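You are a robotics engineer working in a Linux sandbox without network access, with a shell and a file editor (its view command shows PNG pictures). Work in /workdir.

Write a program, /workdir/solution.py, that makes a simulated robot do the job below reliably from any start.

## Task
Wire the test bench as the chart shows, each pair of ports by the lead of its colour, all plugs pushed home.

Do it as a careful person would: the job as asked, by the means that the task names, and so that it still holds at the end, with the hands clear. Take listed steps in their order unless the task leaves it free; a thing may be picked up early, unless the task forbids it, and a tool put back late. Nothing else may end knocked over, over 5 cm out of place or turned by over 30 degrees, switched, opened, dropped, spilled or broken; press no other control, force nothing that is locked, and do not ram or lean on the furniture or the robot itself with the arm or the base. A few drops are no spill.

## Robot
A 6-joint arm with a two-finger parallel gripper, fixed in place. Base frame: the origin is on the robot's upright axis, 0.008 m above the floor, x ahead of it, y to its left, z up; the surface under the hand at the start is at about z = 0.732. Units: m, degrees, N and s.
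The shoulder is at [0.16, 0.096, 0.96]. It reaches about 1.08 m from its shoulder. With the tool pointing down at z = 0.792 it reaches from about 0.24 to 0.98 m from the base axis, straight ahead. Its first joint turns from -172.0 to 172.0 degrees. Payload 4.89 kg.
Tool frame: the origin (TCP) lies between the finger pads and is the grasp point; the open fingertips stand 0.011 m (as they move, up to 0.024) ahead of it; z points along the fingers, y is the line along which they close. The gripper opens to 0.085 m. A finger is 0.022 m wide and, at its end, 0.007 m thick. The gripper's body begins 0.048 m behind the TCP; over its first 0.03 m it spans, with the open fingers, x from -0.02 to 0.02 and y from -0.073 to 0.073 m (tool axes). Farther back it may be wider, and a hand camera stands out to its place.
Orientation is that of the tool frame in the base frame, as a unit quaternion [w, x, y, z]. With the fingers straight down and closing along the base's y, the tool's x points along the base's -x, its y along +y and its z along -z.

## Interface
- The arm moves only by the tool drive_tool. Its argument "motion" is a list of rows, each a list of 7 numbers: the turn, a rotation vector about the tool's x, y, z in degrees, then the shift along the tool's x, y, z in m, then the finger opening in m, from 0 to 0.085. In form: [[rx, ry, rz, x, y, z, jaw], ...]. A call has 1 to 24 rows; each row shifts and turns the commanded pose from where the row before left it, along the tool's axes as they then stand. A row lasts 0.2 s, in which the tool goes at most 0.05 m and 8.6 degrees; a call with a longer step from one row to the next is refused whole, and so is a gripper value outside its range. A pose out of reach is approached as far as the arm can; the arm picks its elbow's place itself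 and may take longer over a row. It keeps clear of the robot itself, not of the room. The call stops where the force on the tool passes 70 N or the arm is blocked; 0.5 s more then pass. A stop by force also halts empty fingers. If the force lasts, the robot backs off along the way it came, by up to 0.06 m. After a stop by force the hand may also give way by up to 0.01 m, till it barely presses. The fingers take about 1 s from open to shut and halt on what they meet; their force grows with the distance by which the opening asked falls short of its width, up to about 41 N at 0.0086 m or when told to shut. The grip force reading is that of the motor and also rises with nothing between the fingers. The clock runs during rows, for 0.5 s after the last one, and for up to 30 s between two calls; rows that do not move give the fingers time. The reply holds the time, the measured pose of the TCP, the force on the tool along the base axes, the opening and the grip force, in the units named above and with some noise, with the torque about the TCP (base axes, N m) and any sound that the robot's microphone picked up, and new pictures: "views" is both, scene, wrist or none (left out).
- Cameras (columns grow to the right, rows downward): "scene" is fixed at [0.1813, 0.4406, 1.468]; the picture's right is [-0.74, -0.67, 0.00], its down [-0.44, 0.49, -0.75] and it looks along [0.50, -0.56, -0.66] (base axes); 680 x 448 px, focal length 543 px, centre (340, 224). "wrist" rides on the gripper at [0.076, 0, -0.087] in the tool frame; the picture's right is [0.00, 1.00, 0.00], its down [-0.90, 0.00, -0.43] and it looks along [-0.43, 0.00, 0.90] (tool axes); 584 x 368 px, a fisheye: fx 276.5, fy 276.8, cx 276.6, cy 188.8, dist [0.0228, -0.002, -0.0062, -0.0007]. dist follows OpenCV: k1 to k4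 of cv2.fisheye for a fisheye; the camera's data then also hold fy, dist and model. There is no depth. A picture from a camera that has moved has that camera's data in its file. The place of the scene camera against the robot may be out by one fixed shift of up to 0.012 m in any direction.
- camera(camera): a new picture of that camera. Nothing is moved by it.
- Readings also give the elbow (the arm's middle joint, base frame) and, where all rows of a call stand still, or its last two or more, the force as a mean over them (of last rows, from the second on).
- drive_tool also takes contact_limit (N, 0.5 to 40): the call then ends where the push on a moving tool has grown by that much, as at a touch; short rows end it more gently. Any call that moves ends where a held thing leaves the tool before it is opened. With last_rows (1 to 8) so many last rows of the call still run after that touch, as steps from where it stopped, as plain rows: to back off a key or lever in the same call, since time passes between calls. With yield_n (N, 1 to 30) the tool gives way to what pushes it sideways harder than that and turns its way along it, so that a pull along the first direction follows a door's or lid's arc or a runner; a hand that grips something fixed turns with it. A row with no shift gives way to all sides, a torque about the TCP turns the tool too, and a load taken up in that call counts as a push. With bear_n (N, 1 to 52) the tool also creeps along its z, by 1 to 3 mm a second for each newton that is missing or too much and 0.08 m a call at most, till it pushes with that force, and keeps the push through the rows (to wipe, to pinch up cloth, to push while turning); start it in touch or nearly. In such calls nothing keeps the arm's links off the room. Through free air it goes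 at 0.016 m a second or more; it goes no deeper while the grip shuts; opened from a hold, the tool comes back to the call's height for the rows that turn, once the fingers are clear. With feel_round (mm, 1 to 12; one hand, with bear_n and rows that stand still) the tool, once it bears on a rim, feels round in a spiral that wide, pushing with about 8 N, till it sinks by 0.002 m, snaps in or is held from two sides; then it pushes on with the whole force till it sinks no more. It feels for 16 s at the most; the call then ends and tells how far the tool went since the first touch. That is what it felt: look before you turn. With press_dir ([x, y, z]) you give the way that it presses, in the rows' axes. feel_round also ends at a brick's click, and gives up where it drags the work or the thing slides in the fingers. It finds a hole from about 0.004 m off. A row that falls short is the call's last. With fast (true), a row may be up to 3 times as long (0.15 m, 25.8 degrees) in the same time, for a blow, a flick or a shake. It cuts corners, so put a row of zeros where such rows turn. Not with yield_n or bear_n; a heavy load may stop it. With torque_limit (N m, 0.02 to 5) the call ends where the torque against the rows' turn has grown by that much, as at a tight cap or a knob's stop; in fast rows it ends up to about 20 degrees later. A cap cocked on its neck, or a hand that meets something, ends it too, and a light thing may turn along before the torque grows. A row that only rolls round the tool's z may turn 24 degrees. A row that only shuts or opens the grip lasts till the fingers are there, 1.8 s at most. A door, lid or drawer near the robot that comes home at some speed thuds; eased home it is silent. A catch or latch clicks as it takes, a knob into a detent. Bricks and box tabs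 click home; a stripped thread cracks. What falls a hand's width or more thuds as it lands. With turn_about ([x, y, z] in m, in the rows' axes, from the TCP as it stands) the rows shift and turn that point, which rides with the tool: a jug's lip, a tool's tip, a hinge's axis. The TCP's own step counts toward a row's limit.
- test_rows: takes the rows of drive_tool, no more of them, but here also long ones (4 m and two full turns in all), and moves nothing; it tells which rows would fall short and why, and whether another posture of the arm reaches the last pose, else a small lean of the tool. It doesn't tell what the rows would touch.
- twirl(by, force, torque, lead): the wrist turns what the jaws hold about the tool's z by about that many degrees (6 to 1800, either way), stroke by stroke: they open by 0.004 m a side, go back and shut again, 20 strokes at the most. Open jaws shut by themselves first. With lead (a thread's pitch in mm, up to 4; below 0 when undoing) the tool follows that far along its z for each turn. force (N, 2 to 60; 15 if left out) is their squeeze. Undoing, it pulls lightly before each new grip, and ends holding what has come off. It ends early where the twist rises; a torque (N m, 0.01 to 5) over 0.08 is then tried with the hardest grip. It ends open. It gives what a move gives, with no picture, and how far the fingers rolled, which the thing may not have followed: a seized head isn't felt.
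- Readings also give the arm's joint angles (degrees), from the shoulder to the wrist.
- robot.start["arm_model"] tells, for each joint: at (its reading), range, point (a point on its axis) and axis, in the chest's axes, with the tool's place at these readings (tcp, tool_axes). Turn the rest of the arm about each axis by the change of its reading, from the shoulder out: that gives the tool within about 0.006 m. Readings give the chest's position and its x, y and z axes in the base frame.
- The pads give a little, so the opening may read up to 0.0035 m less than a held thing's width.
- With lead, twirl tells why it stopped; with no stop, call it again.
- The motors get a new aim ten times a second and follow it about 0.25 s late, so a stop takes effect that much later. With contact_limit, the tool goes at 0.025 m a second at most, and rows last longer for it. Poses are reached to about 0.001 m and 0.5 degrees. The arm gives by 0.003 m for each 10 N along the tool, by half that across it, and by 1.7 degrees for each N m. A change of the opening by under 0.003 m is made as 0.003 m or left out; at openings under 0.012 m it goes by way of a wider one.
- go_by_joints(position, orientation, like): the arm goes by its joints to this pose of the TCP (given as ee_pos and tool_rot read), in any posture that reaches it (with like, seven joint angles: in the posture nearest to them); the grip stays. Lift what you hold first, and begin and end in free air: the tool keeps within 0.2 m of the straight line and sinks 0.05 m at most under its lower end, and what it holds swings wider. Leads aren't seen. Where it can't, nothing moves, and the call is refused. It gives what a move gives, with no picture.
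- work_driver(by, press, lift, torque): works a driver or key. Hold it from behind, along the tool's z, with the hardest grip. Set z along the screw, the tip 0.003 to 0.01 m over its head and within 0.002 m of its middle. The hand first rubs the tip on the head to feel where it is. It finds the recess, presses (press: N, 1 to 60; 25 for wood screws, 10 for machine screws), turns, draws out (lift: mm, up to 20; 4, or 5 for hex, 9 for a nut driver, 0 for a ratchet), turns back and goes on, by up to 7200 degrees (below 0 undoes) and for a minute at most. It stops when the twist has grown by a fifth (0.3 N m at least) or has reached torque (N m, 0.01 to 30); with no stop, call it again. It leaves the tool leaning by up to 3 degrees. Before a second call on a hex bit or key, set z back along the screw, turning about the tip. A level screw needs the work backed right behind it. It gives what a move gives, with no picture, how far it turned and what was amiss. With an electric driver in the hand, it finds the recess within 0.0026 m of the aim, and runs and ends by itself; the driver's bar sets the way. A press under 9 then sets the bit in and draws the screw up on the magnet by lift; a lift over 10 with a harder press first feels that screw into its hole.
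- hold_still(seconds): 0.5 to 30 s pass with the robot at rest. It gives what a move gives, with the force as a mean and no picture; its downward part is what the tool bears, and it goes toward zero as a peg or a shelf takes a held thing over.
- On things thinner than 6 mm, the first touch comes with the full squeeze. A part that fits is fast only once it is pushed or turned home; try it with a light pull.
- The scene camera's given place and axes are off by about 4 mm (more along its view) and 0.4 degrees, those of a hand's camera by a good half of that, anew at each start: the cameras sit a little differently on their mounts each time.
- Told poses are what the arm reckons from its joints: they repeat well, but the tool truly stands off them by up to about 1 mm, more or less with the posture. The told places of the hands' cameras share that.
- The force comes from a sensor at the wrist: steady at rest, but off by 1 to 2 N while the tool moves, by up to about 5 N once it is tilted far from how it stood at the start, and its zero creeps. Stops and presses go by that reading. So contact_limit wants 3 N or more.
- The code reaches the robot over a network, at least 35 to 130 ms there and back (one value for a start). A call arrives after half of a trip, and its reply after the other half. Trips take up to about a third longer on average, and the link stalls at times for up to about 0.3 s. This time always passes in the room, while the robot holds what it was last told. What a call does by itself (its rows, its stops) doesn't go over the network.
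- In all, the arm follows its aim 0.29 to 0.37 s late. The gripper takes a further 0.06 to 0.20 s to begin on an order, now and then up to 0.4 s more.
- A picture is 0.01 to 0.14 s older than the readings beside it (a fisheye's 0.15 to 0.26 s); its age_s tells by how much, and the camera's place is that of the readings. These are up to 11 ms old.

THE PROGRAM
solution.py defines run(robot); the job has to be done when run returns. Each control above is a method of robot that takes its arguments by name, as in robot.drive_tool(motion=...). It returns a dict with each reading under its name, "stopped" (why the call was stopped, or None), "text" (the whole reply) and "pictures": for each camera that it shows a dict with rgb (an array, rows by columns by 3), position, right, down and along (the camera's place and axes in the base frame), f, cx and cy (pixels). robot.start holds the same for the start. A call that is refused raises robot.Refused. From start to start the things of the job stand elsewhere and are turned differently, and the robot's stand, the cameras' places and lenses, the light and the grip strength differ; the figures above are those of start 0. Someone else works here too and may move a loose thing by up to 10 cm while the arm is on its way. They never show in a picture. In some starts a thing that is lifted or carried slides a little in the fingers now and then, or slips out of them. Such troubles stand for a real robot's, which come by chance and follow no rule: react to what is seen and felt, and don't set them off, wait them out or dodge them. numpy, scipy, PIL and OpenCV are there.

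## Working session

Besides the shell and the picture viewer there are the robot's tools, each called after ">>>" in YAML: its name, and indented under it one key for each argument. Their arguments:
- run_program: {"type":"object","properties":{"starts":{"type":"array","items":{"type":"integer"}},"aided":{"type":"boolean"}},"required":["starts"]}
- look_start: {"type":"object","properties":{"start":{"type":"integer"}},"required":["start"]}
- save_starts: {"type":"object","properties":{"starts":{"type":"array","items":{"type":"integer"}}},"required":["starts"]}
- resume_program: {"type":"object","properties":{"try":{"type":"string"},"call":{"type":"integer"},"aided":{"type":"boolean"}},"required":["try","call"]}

Start 0 reads:
t: 0.0
ee_pos: [0.5046, -0.2701, 1.1492]
tool_rot: [-0.001, 0.0, 1.0, -0.002]
force: [0.0, 0.0, 0.0]
torque: [0.0, 0.0, 0.0]
grip_width: 0.0853
gripper_force: 0.0
joint angles: [-46.1, 1.4, 0.0, 87.7, 89.2, 90.2, -46.1]
elbow: [0.0719, -0.0029, 1.385]
chest position: [-0.0002, 0.0001, 0.96]
chest axes: [[1.0, 0.0003, 0.0], [-0.0003, 1.0, 0.0], [0.0, 0.0, 1.0]]
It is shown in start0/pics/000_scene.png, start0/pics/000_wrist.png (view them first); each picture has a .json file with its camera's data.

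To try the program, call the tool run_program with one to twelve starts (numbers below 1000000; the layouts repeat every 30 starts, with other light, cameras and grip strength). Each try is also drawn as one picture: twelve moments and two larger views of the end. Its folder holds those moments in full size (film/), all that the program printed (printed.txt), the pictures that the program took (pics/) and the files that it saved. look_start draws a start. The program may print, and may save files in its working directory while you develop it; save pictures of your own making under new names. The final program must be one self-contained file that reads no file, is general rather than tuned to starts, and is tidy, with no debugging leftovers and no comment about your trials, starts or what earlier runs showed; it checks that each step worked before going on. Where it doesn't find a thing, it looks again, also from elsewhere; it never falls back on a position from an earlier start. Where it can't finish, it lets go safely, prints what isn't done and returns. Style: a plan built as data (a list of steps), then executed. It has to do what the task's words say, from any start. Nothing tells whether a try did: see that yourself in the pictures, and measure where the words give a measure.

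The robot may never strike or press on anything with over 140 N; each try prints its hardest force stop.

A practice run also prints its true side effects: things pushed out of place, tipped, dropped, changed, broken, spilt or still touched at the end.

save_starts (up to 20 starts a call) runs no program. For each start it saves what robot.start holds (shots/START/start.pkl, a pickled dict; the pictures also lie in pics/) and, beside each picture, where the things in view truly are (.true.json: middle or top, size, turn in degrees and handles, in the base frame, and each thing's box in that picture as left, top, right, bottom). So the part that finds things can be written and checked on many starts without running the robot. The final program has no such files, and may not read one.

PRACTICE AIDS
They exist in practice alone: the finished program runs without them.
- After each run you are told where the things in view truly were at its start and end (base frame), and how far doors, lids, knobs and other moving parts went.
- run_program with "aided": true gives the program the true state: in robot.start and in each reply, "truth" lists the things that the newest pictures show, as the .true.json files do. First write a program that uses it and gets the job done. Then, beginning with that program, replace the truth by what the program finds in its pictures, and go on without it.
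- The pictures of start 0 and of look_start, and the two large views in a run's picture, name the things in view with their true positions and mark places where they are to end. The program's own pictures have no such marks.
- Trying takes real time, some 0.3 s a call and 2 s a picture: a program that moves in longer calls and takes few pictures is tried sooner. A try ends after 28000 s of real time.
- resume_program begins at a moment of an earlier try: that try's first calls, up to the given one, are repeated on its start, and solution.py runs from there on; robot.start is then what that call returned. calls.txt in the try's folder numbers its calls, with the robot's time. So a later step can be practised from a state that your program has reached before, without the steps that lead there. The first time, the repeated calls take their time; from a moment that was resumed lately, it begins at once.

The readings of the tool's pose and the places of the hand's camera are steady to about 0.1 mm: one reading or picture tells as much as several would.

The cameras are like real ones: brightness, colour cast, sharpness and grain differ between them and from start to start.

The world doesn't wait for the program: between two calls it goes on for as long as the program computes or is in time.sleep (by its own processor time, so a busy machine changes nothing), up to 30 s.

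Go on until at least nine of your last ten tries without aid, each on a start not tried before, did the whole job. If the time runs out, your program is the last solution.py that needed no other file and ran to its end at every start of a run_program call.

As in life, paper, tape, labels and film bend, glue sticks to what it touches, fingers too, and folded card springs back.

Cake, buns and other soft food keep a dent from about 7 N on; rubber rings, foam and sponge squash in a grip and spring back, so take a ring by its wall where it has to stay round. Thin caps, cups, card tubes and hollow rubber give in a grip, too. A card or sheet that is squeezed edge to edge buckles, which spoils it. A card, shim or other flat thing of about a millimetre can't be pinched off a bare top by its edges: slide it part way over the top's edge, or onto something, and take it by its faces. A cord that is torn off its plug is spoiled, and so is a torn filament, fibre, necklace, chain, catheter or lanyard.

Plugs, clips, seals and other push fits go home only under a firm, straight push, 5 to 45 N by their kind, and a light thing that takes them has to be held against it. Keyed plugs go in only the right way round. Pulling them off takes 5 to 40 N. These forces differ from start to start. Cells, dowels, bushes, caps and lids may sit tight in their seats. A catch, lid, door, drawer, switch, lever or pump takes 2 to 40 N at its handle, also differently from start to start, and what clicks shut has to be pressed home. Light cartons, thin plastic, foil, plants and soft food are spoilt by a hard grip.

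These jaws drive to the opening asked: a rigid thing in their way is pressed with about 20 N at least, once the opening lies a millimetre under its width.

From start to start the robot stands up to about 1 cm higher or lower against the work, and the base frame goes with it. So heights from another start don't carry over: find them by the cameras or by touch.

View /workdir/start0/pics/000_scene.png

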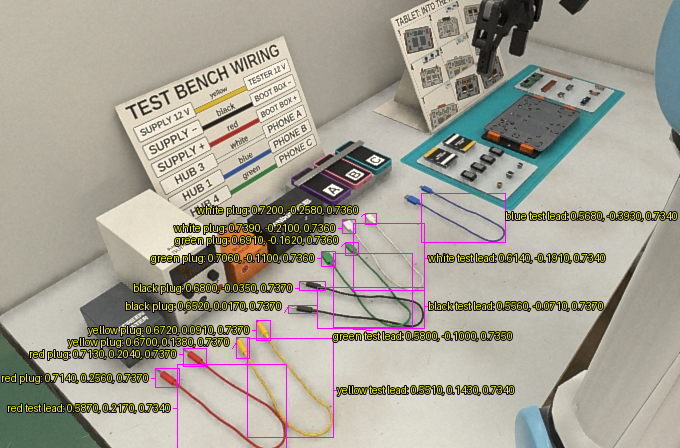

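View /workdir/start0/pics/000_wrist.png

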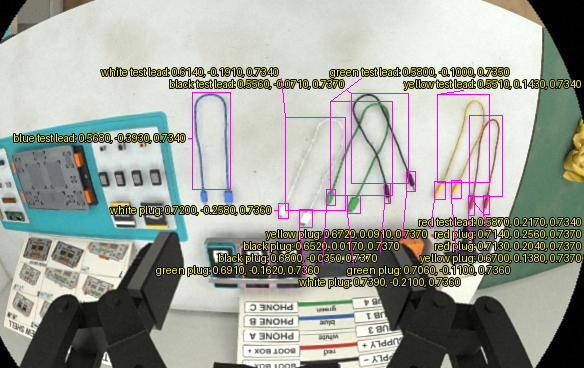

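```bash
cd /workdir; ls -laR . | head -50; cat start0/pics/*.json; nproc; python3 -c "import cv2,numpy,scipy;print(cv2.__version__,numpy.__version__,scipy.__version__)"; pip list 2>/dev/null
```

```text
.:
total 16
drwxr-xr-x  4 agent agent 4096 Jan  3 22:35 .
drwxr-xr-x 22 root  root  4096 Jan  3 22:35 ..
drwxr-xr-x  2 agent agent 4096 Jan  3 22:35 pics
drwxr-xr-x  3 agent agent 4096 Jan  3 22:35 start0

./pics:
total 8
drwxr-xr-x 2 agent agent 4096 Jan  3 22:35 .
drwxr-xr-x 4 agent agent 4096 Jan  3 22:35 ..

./start0:
total 12
drwxr-xr-x 3 agent agent 4096 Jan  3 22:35 .
drwxr-xr-x 4 agent agent 4096 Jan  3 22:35 ..
drwxr-xr-x 2 agent agent 4096 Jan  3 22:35 pics

./start0/pics:
total 856
drwxr-xr-x 2 agent agent   4096 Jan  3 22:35 .
drwxr-xr-x 3 agent agent   4096 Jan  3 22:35 ..
-rw-r--r-- 1 agent agent    198 Jan  1  1970 000_scene.json
-rw-r--r-- 1 agent agent 509887 Jan  1  1970 000_scene.png
-rw-r--r-- 1 agent agent    272 Jan  1  1970 000_wrist.json
-rw-r--r-- 1 agent agent 347910 Jan  1  1970 000_wrist.png
{"position": [0.1813, 0.4406, 1.468], "right": [-0.7427, -0.6696, 0.0], "down": [-0.4401, 0.4881, -0.7537], "along": [0.5047, -0.5598, -0.6572], "f": 542.6, "cx": 340.0, "cy": 224.0, "age_s": 0.032}{"position": [0.428, -0.2691, 1.2362], "right": [-0.0011, 1.0, -0.0041], "down": [0.903, 0.0027, 0.4297], "along": [0.4297, -0.0032, -0.903], "f": 276.5, "cx": 276.6, "cy": 188.8, "fy": 276.8, "dist": [0.0228, -0.002, -0.0062, -0.0007], "model": "fisheye", "age_s": 0.218}2
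4.12.0 2.3.5 1.16.1
```

>>> save_starts:
  starts: [0,1,2,3,4,5,6,7,8,9,10,11,12,13,14,15,16,17,18,19]

```text
shots/0: start.pkl, pics/000_scene.true.json, pics/000_wrist.true.json
shots/1: start.pkl, pics/000_scene.true.json, pics/000_wrist.true.json
shots/2: start.pkl, pics/000_scene.true.json, pics/000_wrist.true.json
shots/3: start.pkl, pics/000_scene.true.json, pics/000_wrist.true.json
shots/4: start.pkl, pics/000_scene.true.json, pics/000_wrist.true.json
shots/5: start.pkl, pics/000_scene.true.json, pics/000_wrist.true.json
shots/6: start.pkl, pics/000_scene.true.json, pics/000_wrist.true.json
shots/7: start.pkl, pics/000_scene.true.json, pics/000_wrist.true.json
shots/8: start.pkl, pics/000_scene.true.json, pics/000_wrist.true.json
shots/9: start.pkl, pics/000_scene.true.json, pics/000_wrist.true.json
shots/10: start.pkl, pics/000_scene.true.json, pics/000_wrist.true.json
shots/11: start.pkl, pics/000_scene.true.json, pics/000_wrist.true.json
shots/12: start.pkl, pics/000_scene.true.json, pics/000_wrist.true.json
shots/13: start.pkl, pics/000_scene.true.json, pics/000_wrist.true.json
shots/14: start.pkl, pics/000_scene.true.json, pics/000_wrist.true.json
shots/15: start.pkl, pics/000_scene.true.json, pics/000_wrist.true.json
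shots/16: start.pkl, pics/000_scene.true.json, pics/000_wrist.true.json
shots/17: start.pkl, pics/000_scene.true.json, pics/000_wrist.true.json
shots/18: start.pkl, pics/000_scene.true.json, pics/000_wrist.true.json
shots/19: start.pkl, pics/000_scene.true.json, pics/000_wrist.true.json
```

>>> look_start:
  start: 1

```text
t: 0.0
ee_pos: [0.531, 0.0735, 1.1031]
tool_rot: [0.0, 0.0, 1.0, 0.0]
force: [0.0, 0.0, 0.0]
torque: [0.0, 0.0, 0.0]
grip_width: 0.0852
gripper_force: 0.1
joint angles: [-7.4, -4.4, 0.0, 100.1, 95.6, 90.0, -7.4]
elbow: [0.0282, 0.011, 1.3841]
chest position: [-0.0, 0.0002, 0.96]
chest axes: [[1.0, -0.0002, 0.0], [0.0002, 1.0, 0.0], [0.0, 0.0, 1.0]]
pictures: runs/002_start1/pics/000_scene.png, runs/002_start1/pics/000_wrist.png
```

```bash
cd /workdir; ls -R shots/0; cat shots/0/pics/000_scene.true.json; echo; cat shots/0/pics/000_wrist.true.json; python3 -c "
import pickle
d=pickle.load(open('shots/0/start.pkl','rb'))
for k,v in d.items():
    if k!='pictures': print(k,repr(v))
    else: print({c:{a:(b if a!='rgb' else b.shape) for a,b in p.items()} for c,p in v.items()})
"
```

```text
shots/0:
pics
start.pkl

shots/0/pics:
000_scene.json
000_scene.png
000_scene.true.json
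000_wrist.json
000_wrist.png
000_wrist.true.json
{"time_s": 0.0, "things": [{"name": "red test lead", "centre": [0.587, 0.217, 0.734], "corners": [[0.501, 0.224, 0.734], [0.508, 0.193, 0.734], [0.685, 0.202, 0.737], [0.685, 0.253, 0.737]], "top_z": 0.738, "box": [177, 364, 286, 448]}, {"name": "red plug", "centre": [0.714, 0.256, 0.737], "size": [0.011, 0.011, 0.043], "yaw": -83.0, "tilt": 90, "foot_top_z": [0.732, 0.743], "box": [155, 368, 179, 387]}, {"name": "red plug", "centre": [0.713, 0.204, 0.737], "size": [0.011, 0.011, 0.043], "yaw": -85.0, "tilt": 90, "foot_top_z": [0.732, 0.743], "box": [183, 348, 206, 366]}, {"name": "yellow test lead", "centre": [0.551, 0.143, 0.734], "corners": [[0.469, 0.135, 0.734], [0.648, 0.098, 0.737], [0.645, 0.145, 0.737], [0.476, 0.172, 0.734]], "top_z": 0.738, "box": [247, 338, 333, 437]}, {"name": "yellow plug", "centre": [0.67, 0.138, 0.737], "size": [0.011, 0.011, 0.036], "yaw": -107.0, "tilt": 90, "foot_top_z": [0.732, 0.743], "box": [236, 337, 249, 358]}, {"name": "yellow plug", "centre": [0.672, 0.091, 0.737], "size": [0.011, 0.011, 0.036], "yaw": -107.0, "tilt": 90, "foot_top_z": [0.732, 0.743], "box": [256, 320, 270, 340]}, {"name": "black test lead", "centre": [0.556, -0.071, 0.737], "corners": [[0.479, -0.094, 0.734], [0.499, -0.129, 0.737], [0.654, -0.046, 0.738], [0.628, 0.002, 0.737]], "top_z": 0.739, "box": [317, 287, 424, 328]}, {"name": "black plug", "centre": [0.652, 0.017, 0.737], "size": [0.011, 0.011, 0.043], "yaw": -59.0, "tilt": 90, "foot_top_z": [0.731, 0.744], "box": [288, 305, 317, 313]}, {"name": "black plug", "centre": [0.68, -0.035, 0.737], "size": [0.011, 0.011, 0.043], "yaw": -68.0, "tilt": 89, "foot_top_z": [0.731, 0.744], "box": [299, 281, 325, 290]}, {"name": "green test lead", "centre": [0.58, -0.1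, 0.735], "corners": [[0.497, -0.097, 0.739], [0.67, -0.157, 0.736], [0.683, -0.102, 0.736], [0.51, -0.061, 0.736]], "top_z": 0.739, "box": [333, 253, 412, 327]}, {"name": "green plug", "centre": [0.706, -0.11, 0.736], "size": [0.017, 0.009, 0.034], "yaw": -110.0, "tilt": 90, "foot_top_z": [0.732, 0.741], "box": [321, 251, 335, 266]}, {"name": "green plug", "centre": [0.691, -0.162, 0.736], "size": [0.013, 0.008, 0.03], "yaw": -104.0, "tilt": 90, "foot_top_z": [0.732, 0.74], "box": [345, 242, 358, 255]}, {"name": "white test lead", "centre": [0.614, -0.191, 0.734], "corners": [[0.53, -0.182, 0.734], [0.7, -0.25, 0.736], [0.717, -0.201, 0.736], [0.542, -0.148, 0.734]], "top_z": 0.737, "box": [353, 223, 424, 290]}, {"name": "white plug", "centre": [0.739, -0.21, 0.736], "size": [0.017, 0.009, 0.034], "yaw": -111.0, "tilt": 90, "foot_top_z": [0.732, 0.741], "box": [342, 219, 355, 233]}, {"name": "white plug", "centre": [0.72, -0.258, 0.736], "size": [0.013, 0.008, 0.03], "yaw": -111.0, "tilt": 90, "foot_top_z": [0.732, 0.74], "box": [365, 213, 376, 224]}, {"name": "blue test lead", "centre": [0.568, -0.393, 0.734], "corners": [[0.488, -0.411, 0.734], [0.669, -0.42, 0.736], [0.667, -0.368, 0.736], [0.489, -0.37, 0.734]], "top_z": 0.737, "box": [421, 193, 505, 242]}]}
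{"time_s": 0.0, "things": [{"name": "red test lead", "centre": [0.587, 0.217, 0.734], "corners": [[0.501, 0.224, 0.734], [0.508, 0.193, 0.734], [0.685, 0.202, 0.737], [0.685, 0.253, 0.737]], "top_z": 0.738, "box": [469, 115, 502, 196]}, {"name": "red plug", "centre": [0.714, 0.256, 0.737], "size": [0.011, 0.011, 0.043], "yaw": -83.0, "tilt": 90, "foot_top_z": [0.732, 0.743], "box": [483, 195, 489, 214]}, {"name": "red plug", "centre": [0.713, 0.204, 0.737], "size": [0.011, 0.011, 0.043], "yaw": -85.0, "tilt": 90, "foot_top_z": [0.732, 0.743], "box": [468, 195, 474, 215]}, {"name": "yellow test lead", "centre": [0.551, 0.143, 0.734], "corners": [[0.469, 0.135, 0.734], [0.648, 0.098, 0.737], [0.645, 0.145, 0.737], [0.476, 0.172, 0.734]], "top_z": 0.738, "box": [437, 94, 489, 182]}, {"name": "yellow plug", "centre": [0.67, 0.138, 0.737], "size": [0.011, 0.011, 0.036], "yaw": -107.0, "tilt": 90, "foot_top_z": [0.732, 0.743], "box": [451, 180, 461, 198]}, {"name": "yellow plug", "centre": [0.672, 0.091, 0.737], "size": [0.011, 0.011, 0.036], "yaw": -107.0, "tilt": 90, "foot_top_z": [0.732, 0.743], "box": [434, 181, 445, 199]}, {"name": "black test lead", "centre": [0.556, -0.071, 0.737], "corners": [[0.479, -0.094, 0.734], [0.499, -0.129, 0.737], [0.654, -0.046, 0.738], [0.628, 0.002, 0.737]], "top_z": 0.739, "box": [351, 93, 408, 183]}, {"name": "black plug", "centre": [0.652, 0.017, 0.737], "size": [0.011, 0.011, 0.043], "yaw": -59.0, "tilt": 90, "foot_top_z": [0.731, 0.744], "box": [406, 171, 415, 191]}, {"name": "black plug", "centre": [0.68, -0.035, 0.737], "size": [0.011, 0.011, 0.043], "yaw": -68.0, "tilt": 89, "foot_top_z": [0.731, 0.744], "box": [384, 183, 390, 203]}, {"name": "green test lead", "centre": [0.58, -0.1, 0.735], "corners": [[0.497, -0.097, 0.739], [0.67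, -0.157, 0.736], [0.683, -0.102, 0.736], [0.51, -0.061, 0.736]], "top_z": 0.739, "box": [330, 101, 392, 195]}, {"name": "green plug", "centre": [0.706, -0.11, 0.736], "size": [0.017, 0.009, 0.034], "yaw": -110.0, "tilt": 90, "foot_top_z": [0.732, 0.741], "box": [347, 195, 360, 213]}, {"name": "green plug", "centre": [0.691, -0.162, 0.736], "size": [0.013, 0.008, 0.03], "yaw": -104.0, "tilt": 90, "foot_top_z": [0.732, 0.74], "box": [326, 189, 335, 205]}, {"name": "white test lead", "centre": [0.614, -0.191, 0.734], "corners": [[0.53, -0.182, 0.734], [0.7, -0.25, 0.736], [0.717, -0.201, 0.736], [0.542, -0.148, 0.734]], "top_z": 0.737, "box": [285, 117, 345, 210]}, {"name": "white plug", "centre": [0.739, -0.21, 0.736], "size": [0.017, 0.009, 0.034], "yaw": -111.0, "tilt": 90, "foot_top_z": [0.732, 0.741], "box": [299, 209, 312, 227]}, {"name": "white plug", "centre": [0.72, -0.258, 0.736], "size": [0.013, 0.008, 0.03], "yaw": -111.0, "tilt": 90, "foot_top_z": [0.732, 0.74], "box": [278, 203, 288, 218]}, {"name": "blue test lead", "centre": [0.568, -0.393, 0.734], "corners": [[0.488, -0.411, 0.734], [0.669, -0.42, 0.736], [0.667, -0.368, 0.736], [0.489, -0.37, 0.734]], "top_z": 0.737, "box": [192, 92, 230, 189]}]}stopped None
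text 't: 0.0\nee_pos: [0.5046, -0.2701, 1.1492]\ntool_rot: [-0.001, 0.0, 1.0, -0.002]\nforce: [0.0, 0.0, 0.0]\ntorque: [0.0, 0.0, 0.0]\ngrip_width: 0.0853\ngripper_force: 0.0\njoint angles: [-46.1, 1.4, 0.0, 87.7, 89.2, 90.2, -46.1]\nelbow: [0.0719, -0.0029, 1.385]\nchest position: [-0.0002, 0.0001, 0.96]\nchest axes: [[1.0, 0.0003, 0.0], [-0.0003, 1.0, 0.0], [0.0, 0.0, 1.0]]'
t 0.0
ee_pos [0.5046, -0.2701, 1.1492]
tool_rot [-0.001, 0.0, 1.0, -0.002]
force [0.0, 0.0, 0.0]
torque [0.0, 0.0, 0.0]
grip_width 0.0853
gripper_force 0.0
joint angles [-46.1, 1.4, 0.0, 87.7, 89.2, 90.2, -46.1]
elbow [0.0719, -0.0029, 1.385]
chest position [-0.0002, 0.0001, 0.96]
chest axes [[1.0, 0.0003, 0.0], [-0.0003, 1.0, 0.0], [0.0, 0.0, 1.0]]
{'scene': {'position': array([0.1813, 0.4406, 1.468 ]), 'right': array([-0.7427, -0.6696,  0.    ]), 'down': array([-0.4401,  0.4881, -0.7537]), 'along': array([ 0.5047, -0.5598, -0.6572]), 'f': 542.6, 'cx': 340.0, 'cy': 224.0, 'age_s': 0.032, 'rgb': (448, 680, 3)}, 'wrist': {'position': array([ 0.428 , -0.2691,  1.2362]), 'right': array([-0.0011,  1.    , -0.0041]), 'down': array([0.903 , 0.0027, 0.4297]), 'along': array([ 0.4297, -0.0032, -0.903 ]), 'f': 276.5, 'cx': 276.6, 'cy': 188.8, 'fy': 276.8, 'dist': array([ 0.0228, -0.002 , -0.0062, -0.0007]), 'model': 'fisheye', 'age_s': 0.218, 'rgb': (368, 584, 3)}}
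arm_model {'at': [-46.12, 1.41, 0.0, 87.69, 89.18, 90.19, -46.13], 'range': [[-170.0, 170.0], [-95.0, 112.0], [0.0, 0.0], [2.0, 164.0], [-66.0, 273.0], [-170.0, 170.0], [-175.0, 175.0]], 'point': [[0.06, 0.0, 0.0], [0.1595, 0.0956, 0.0], [0.1595, 0.0956, 0.0], [0.0723, -0.0027, 0.4249], [0.3439, -0.2852, 0.4311], [0.4355, -0.1972, 0.4311], [0.5047, -0.2696, 0.3312]], 'axis': [[0.0, 0.0, 1.0], [0.7208, 0.6931, 0.0], [0.0, 0.0, 0.0], [0.7208, 0.6931, 0.0], [-0.7208, -0.6931, 0.0], [-0.6931, 0.7208, -0.0016], [-0.0014, -0.0035, -1.0]], 'slides': [False, False, False, False, False, False, False], 'tcp': [0.5045, -0.2701, 0.1892], 'tool_axes': [[-1.0, -0.0002, 0.0014], [-0.0002, 1.0, -0.0035], [-0.0014, -0.0035, -1.0]]}
```

View /workdir/runs/002_start1/pics/000_scene.png

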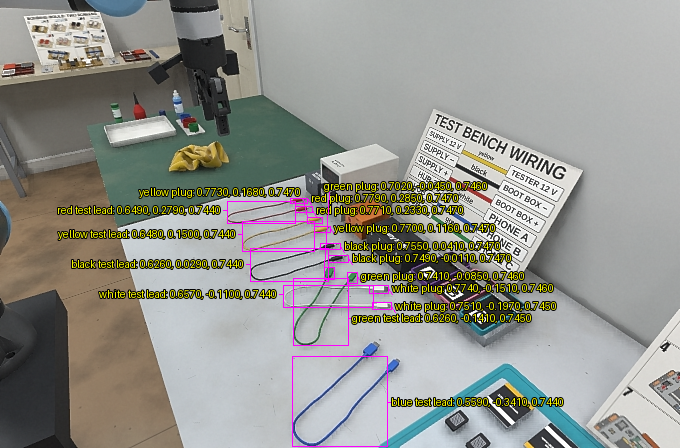

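>>> save_starts:
  starts: [20,21,22,23,24,25,26,27,28,29]

```text
shots/20: start.pkl, pics/000_scene.true.json, pics/000_wrist.true.json
shots/21: start.pkl, pics/000_scene.true.json, pics/000_wrist.true.json
shots/22: start.pkl, pics/000_scene.true.json, pics/000_wrist.true.json
shots/23: start.pkl, pics/000_scene.true.json, pics/000_wrist.true.json
shots/24: start.pkl, pics/000_scene.true.json, pics/000_wrist.true.json
shots/25: start.pkl, pics/000_scene.true.json, pics/000_wrist.true.json
shots/26: start.pkl, pics/000_scene.true.json, pics/000_wrist.true.json
shots/27: start.pkl, pics/000_scene.true.json, pics/000_wrist.true.json
shots/28: start.pkl, pics/000_scene.true.json, pics/000_wrist.true.json
shots/29: start.pkl, pics/000_scene.true.json, pics/000_wrist.true.json
```

```bash
cd /workdir; mkdir -p tmp; cat > tmp/m.py <<'E'
import pickle,cv2,numpy as np
for g in range(5):
    ims=[]
    for s in range(g*6,g*6+6):
        d=pickle.load(open(f'shots/{s}/start.pkl','rb'))
        a=d['pictures']['scene']['rgb'][:,:,::-1].copy()
        print(s,a.shape,d['ee_pos'],d['pictures']['scene']['position'],d['pictures']['scene']['f'],[d['pictures']['wrist'][k] for k in ('f','cx','cy')],d['pictures']['wrist']['rgb'].shape,d['joint angles'],d['chest position'])
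        cv2.putText(a,str(s),(5,20),0,.7,(0,0,255),2)
        ims.append(a)
    cv2.imwrite(f'tmp/sc{g}.png',np.vstack([np.hstack(ims[:3]),np.hstack(ims[3:])]))
d=pickle.load(open(f'shots/0/start.pkl','rb'))
cv2.imwrite('tmp/a.png',cv2.resize(d['pictures']['scene']['rgb'][:,:,::-1],None,fx=2.5,fy=2.5,interpolation=cv2.INTER_CUBIC))
E
python3 tmp/m.py; cat shots/*/pics/*.true.json | grep -o '"name": "[^"]*"' | sort | uniq -c
```

```text
0 (448, 680, 3) [0.5046, -0.2701, 1.1492] [0.1813 0.4406 1.468 ] 542.6 [276.5, 276.6, 188.8] (368, 584, 3) [-46.1, 1.4, 0.0, 87.7, 89.2, 90.2, -46.1] [-0.0002, 0.0001, 0.96]
1 (448, 680, 3) [0.531, 0.0735, 1.1031] [ 0.3672 -0.6978  1.3853] 414.1 [276.5, 276.6, 188.8] (368, 584, 3) [-7.4, -4.4, 0.0, 100.1, 95.6, 90.0, -7.4] [-0.0, 0.0002, 0.96]
2 (448, 680, 3) [0.2603, 0.3564, 1.1015] [ 0.8173 -0.1659  1.5669] 438.4 [276.5, 276.6, 188.8] (368, 584, 3) [41.6, -14.3, 0.0, 108.5, 94.2, 90.0, 41.5] [-0.0001, -0.0, 0.9599]
3 (448, 680, 3) [0.4067, -0.243, 1.1559] [ 0.2368 -0.7195  1.1438] 569.9 [276.5, 276.6, 188.8] (368, 584, 3) [-53.5, -12.2, 0.0, 98.9, 86.7, 90.0, -53.5] [0.0001, 0.0, 0.96]
4 (448, 680, 3) [0.4577, -0.3449, 1.1738] [ 0.0639 -0.7785  1.14  ] 552.6 [276.5, 276.6, 188.8] (368, 584, 3) [-55.7, 2.4, 0.0, 83.0, 85.5, 90.0, -55.7] [-0.0002, -0.0001, 0.96]
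5 (448, 680, 3) [0.3785, -0.3995, 1.1605] [ 0.6589 -0.9868  1.561 ] 476.0 [276.5, 276.6, 188.8] (368, 584, 3) [-66.7, 0.2, 0.0, 87.3, 87.4, 90.0, -66.7] [-0.0001, 0.0, 0.9601]
6 (448, 680, 3) [0.5596, -0.023, 1.1025] [ 0.606  -0.7186  1.445 ] 456.9 [276.5, 276.6, 188.8] (368, 584, 3) [-18.1, -1.0, 0.0, 96.9, 95.8, 90.1, -18.0] [0.0001, 0.0001, 0.9601]
7 (448, 680, 3) [0.5354, -0.1667, 1.1631] [0.3023 0.4335 1.453 ] 564.7 [276.5, 276.6, 188.8] (368, 584, 3) [-34.7, -0.8, 0.0, 87.9, 87.1, 90.0, -34.7] [-0.0001, 0.0001, 0.9599]
8 (448, 680, 3) [0.5398, -0.0392, 1.0909] [0.1623 0.7    1.2607] 539.6 [276.5, 276.6, 188.8] (368, 584, 3) [-20.8, -3.6, 0.0, 101.1, 97.5, 90.0, -20.8] [-0.0001, 0.0001, 0.9601]
9 (448, 680, 3) [0.588, 0.1104, 1.0724] [ 0.6383 -0.8323  1.5891] 430.8 [276.5, 276.6, 188.8] (368, 584, 3) [-2.5, 5.0, 0.0, 95.2, 100.1, 90.0, -2.5] [-0.0001, 0.0, 0.9601]
10 (448, 680, 3) [0.6256, -0.0116, 1.1448] [ 0.6335 -0.4779  1.1108] 555.9 [276.5, 276.6, 188.8] (368, 584, 3) [-14.9, 7.8, 0.0, 81.4, 89.2, 90.0, -14.9] [0.0, -0.0, 0.96]
11 (448, 680, 3) [0.4874, -0.3107, 1.0847] [ 0.1163 -0.7335  1.1513] 573.0 [276.5, 276.6, 188.8] (368, 584, 3) [-50.7, 3.2, 0.0, 95.3, 98.4, 90.0, -50.7] [-0.0001, -0.0, 0.9601]
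12 (448, 680, 3) [0.4109, -0.3322, 1.141] [0.3483 0.4073 1.6808] 476.5 [276.5, 276.6, 188.8] (368, 584, 3) [-59.6, -3.7, 0.0, 93.9, 90.1, 89.9, -59.5] [-0.0, -0.0, 0.9601]
13 (448, 680, 3) [0.4231, -0.1763, 1.106] [ 0.9647 -0.579   1.4585] 467.7 [276.5, 276.6, 188.8] (368, 584, 3) [-45.3, -15.1, 0.0, 108.3, 93.3, 90.1, -45.3] [0.0001, 0.0, 0.9602]
14 (448, 680, 3) [0.3184, 0.3812, 1.0695] [0.0642 0.7703 1.6807] 527.6 [276.5, 276.6, 188.8] (368, 584, 3) [39.0, -6.0, 0.0, 106.4, 100.3, 90.1, 39.1] [-0.0001, 0.0, 0.9597]
15 (448, 680, 3) [0.5464, -0.1263, 1.1071] [ 0.4484 -1.2507  1.7518] 615.4 [276.5, 276.6, 188.8] (368, 584, 3) [-30.1, -0.9, 0.0, 96.2, 95.4, 89.9, -29.9] [-0.0001, 0.0, 0.96]
16 (448, 680, 3) [0.3847, 0.2536, 1.08] [ 0.7426 -0.4631  1.6896] 462.1 [276.5, 276.6, 188.8] (368, 584, 3) [19.0, -13.5, 0.0, 111.1, 97.7, 89.9, 19.0] [-0.0, -0.0, 0.9601]
17 (448, 680, 3) [0.5273, 0.1896, 1.1392] [ 0.8384 -0.7846  1.4696] 473.9 [276.5, 276.6, 188.8] (368, 584, 3) [6.6, -0.8, 0.0, 91.3, 90.5, 90.0, 6.7] [-0.0002, -0.0002, 0.9598]
18 (448, 680, 3) [0.5592, -0.0417, 1.1107] [ 0.7752 -0.6096  1.5962] 474.0 [276.5, 276.6, 188.8] (368, 584, 3) [-20.3, -1.1, 0.0, 95.8, 94.8, 90.0, -20.3] [-0.0, 0.0001, 0.9599]
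19 (448, 680, 3) [0.1364, -0.4195, 1.1198] [ 0.6269 -0.9323  1.6722] 494.4 [276.5, 276.6, 188.8] (368, 584, 3) [-98.0, -11.8, 0.0, 103.9, 92.1, 90.0, -98.0] [-0.0, 0.0001, 0.9599]
20 (448, 680, 3) [0.5464, 0.1569, 1.0992] [ 0.7043 -0.6861  1.6687] 481.7 [276.5, 276.6, 188.8] (368, 584, 3) [2.7, 0.5, 0.0, 95.9, 96.4, 90.0, 2.6] [0.0001, -0.0001, 0.9601]
21 (448, 680, 3) [0.3599, -0.2745, 1.1552] [ 0.6053 -0.9296  1.4994] 422.4 [276.5, 276.6, 188.8] (368, 584, 3) [-61.8, -14.7, 0.0, 100.9, 86.2, 90.0, -61.8] [-0.0001, -0.0001, 0.96]
22 (448, 680, 3) [0.5187, 0.1806, 1.1459] [-0.3882  0.5931  1.128 ] 541.1 [276.5, 276.6, 188.8] (368, 584, 3) [5.7, -2.4, 0.0, 91.9, 89.6, 90.0, 5.7] [-0.0, 0.0001, 0.9601]
23 (448, 680, 3) [0.5449, -0.1319, 1.1042] [ 0.8273 -0.6957  1.5688] 439.2 [276.5, 276.6, 188.8] (368, 584, 3) [-30.7, -0.8, 0.0, 96.4, 95.7, 90.0, -30.7] [-0.0001, 0.0001, 0.96]
24 (448, 680, 3) [0.3335, -0.3863, 1.0869] [0.279  0.5486 1.1017] 518.2 [276.5, 276.6, 188.8] (368, 584, 3) [-71.1, -4.6, 0.0, 102.7, 98.0, 90.0, -71.1] [-0.0001, 0.0001, 0.96]
25 (448, 680, 3) [0.347, -0.2701, 1.0649] [0.5105 0.5877 1.4218] 551.1 [276.5, 276.6, 188.8] (368, 584, 3) [-63.1, -15.9, 0.0, 114.9, 99.0, 90.0, -63.1] [-0.0001, 0.0001, 0.9601]
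26 (448, 680, 3) [0.5365, 0.1912, 1.0839] [ 0.2587 -0.9038  1.2416] 536.8 [276.5, 276.6, 188.8] (368, 584, 3) [6.7, 1.1, 0.0, 97.5, 98.7, 90.0, 6.7] [-0.0001, -0.0002, 0.9601]
27 (448, 680, 3) [0.5217, -0.2928, 1.1417] [0.4974 0.5174 1.3955] 530.1 [276.5, 276.6, 188.8] (368, 584, 3) [-46.6, 5.1, 0.0, 84.8, 89.9, 90.0, -46.6] [0.0001, 0.0001, 0.96]
28 (448, 680, 3) [0.5599, -0.0247, 1.1431] [0.2352 0.6067 1.5345] 555.9 [276.5, 276.6, 188.8] (368, 584, 3) [-18.4, -1.3, 0.0, 91.3, 89.9, 90.0, -18.4] [-0.0001, 0.0003, 0.9601]
29 (448, 680, 3) [0.5609, -0.0083, 1.0891] [0.264  0.5911 1.5633] 550.2 [276.5, 276.6, 188.8] (368, 584, 3) [-16.4, -0.8, 0.0, 98.7, 98.0, 90.0, -16.5] [0.0, -0.0001, 0.9601]
    120 "name": "black plug"
     60 "name": "black test lead"
     60 "name": "blue test lead"
    120 "name": "green plug"
     60 "name": "green test lead"
    120 "name": "red plug"
     60 "name": "red test lead"
    120 "name": "white plug"
     60 "name": "white test lead"
    120 "name": "yellow plug"
     60 "name": "yellow test lead"
```

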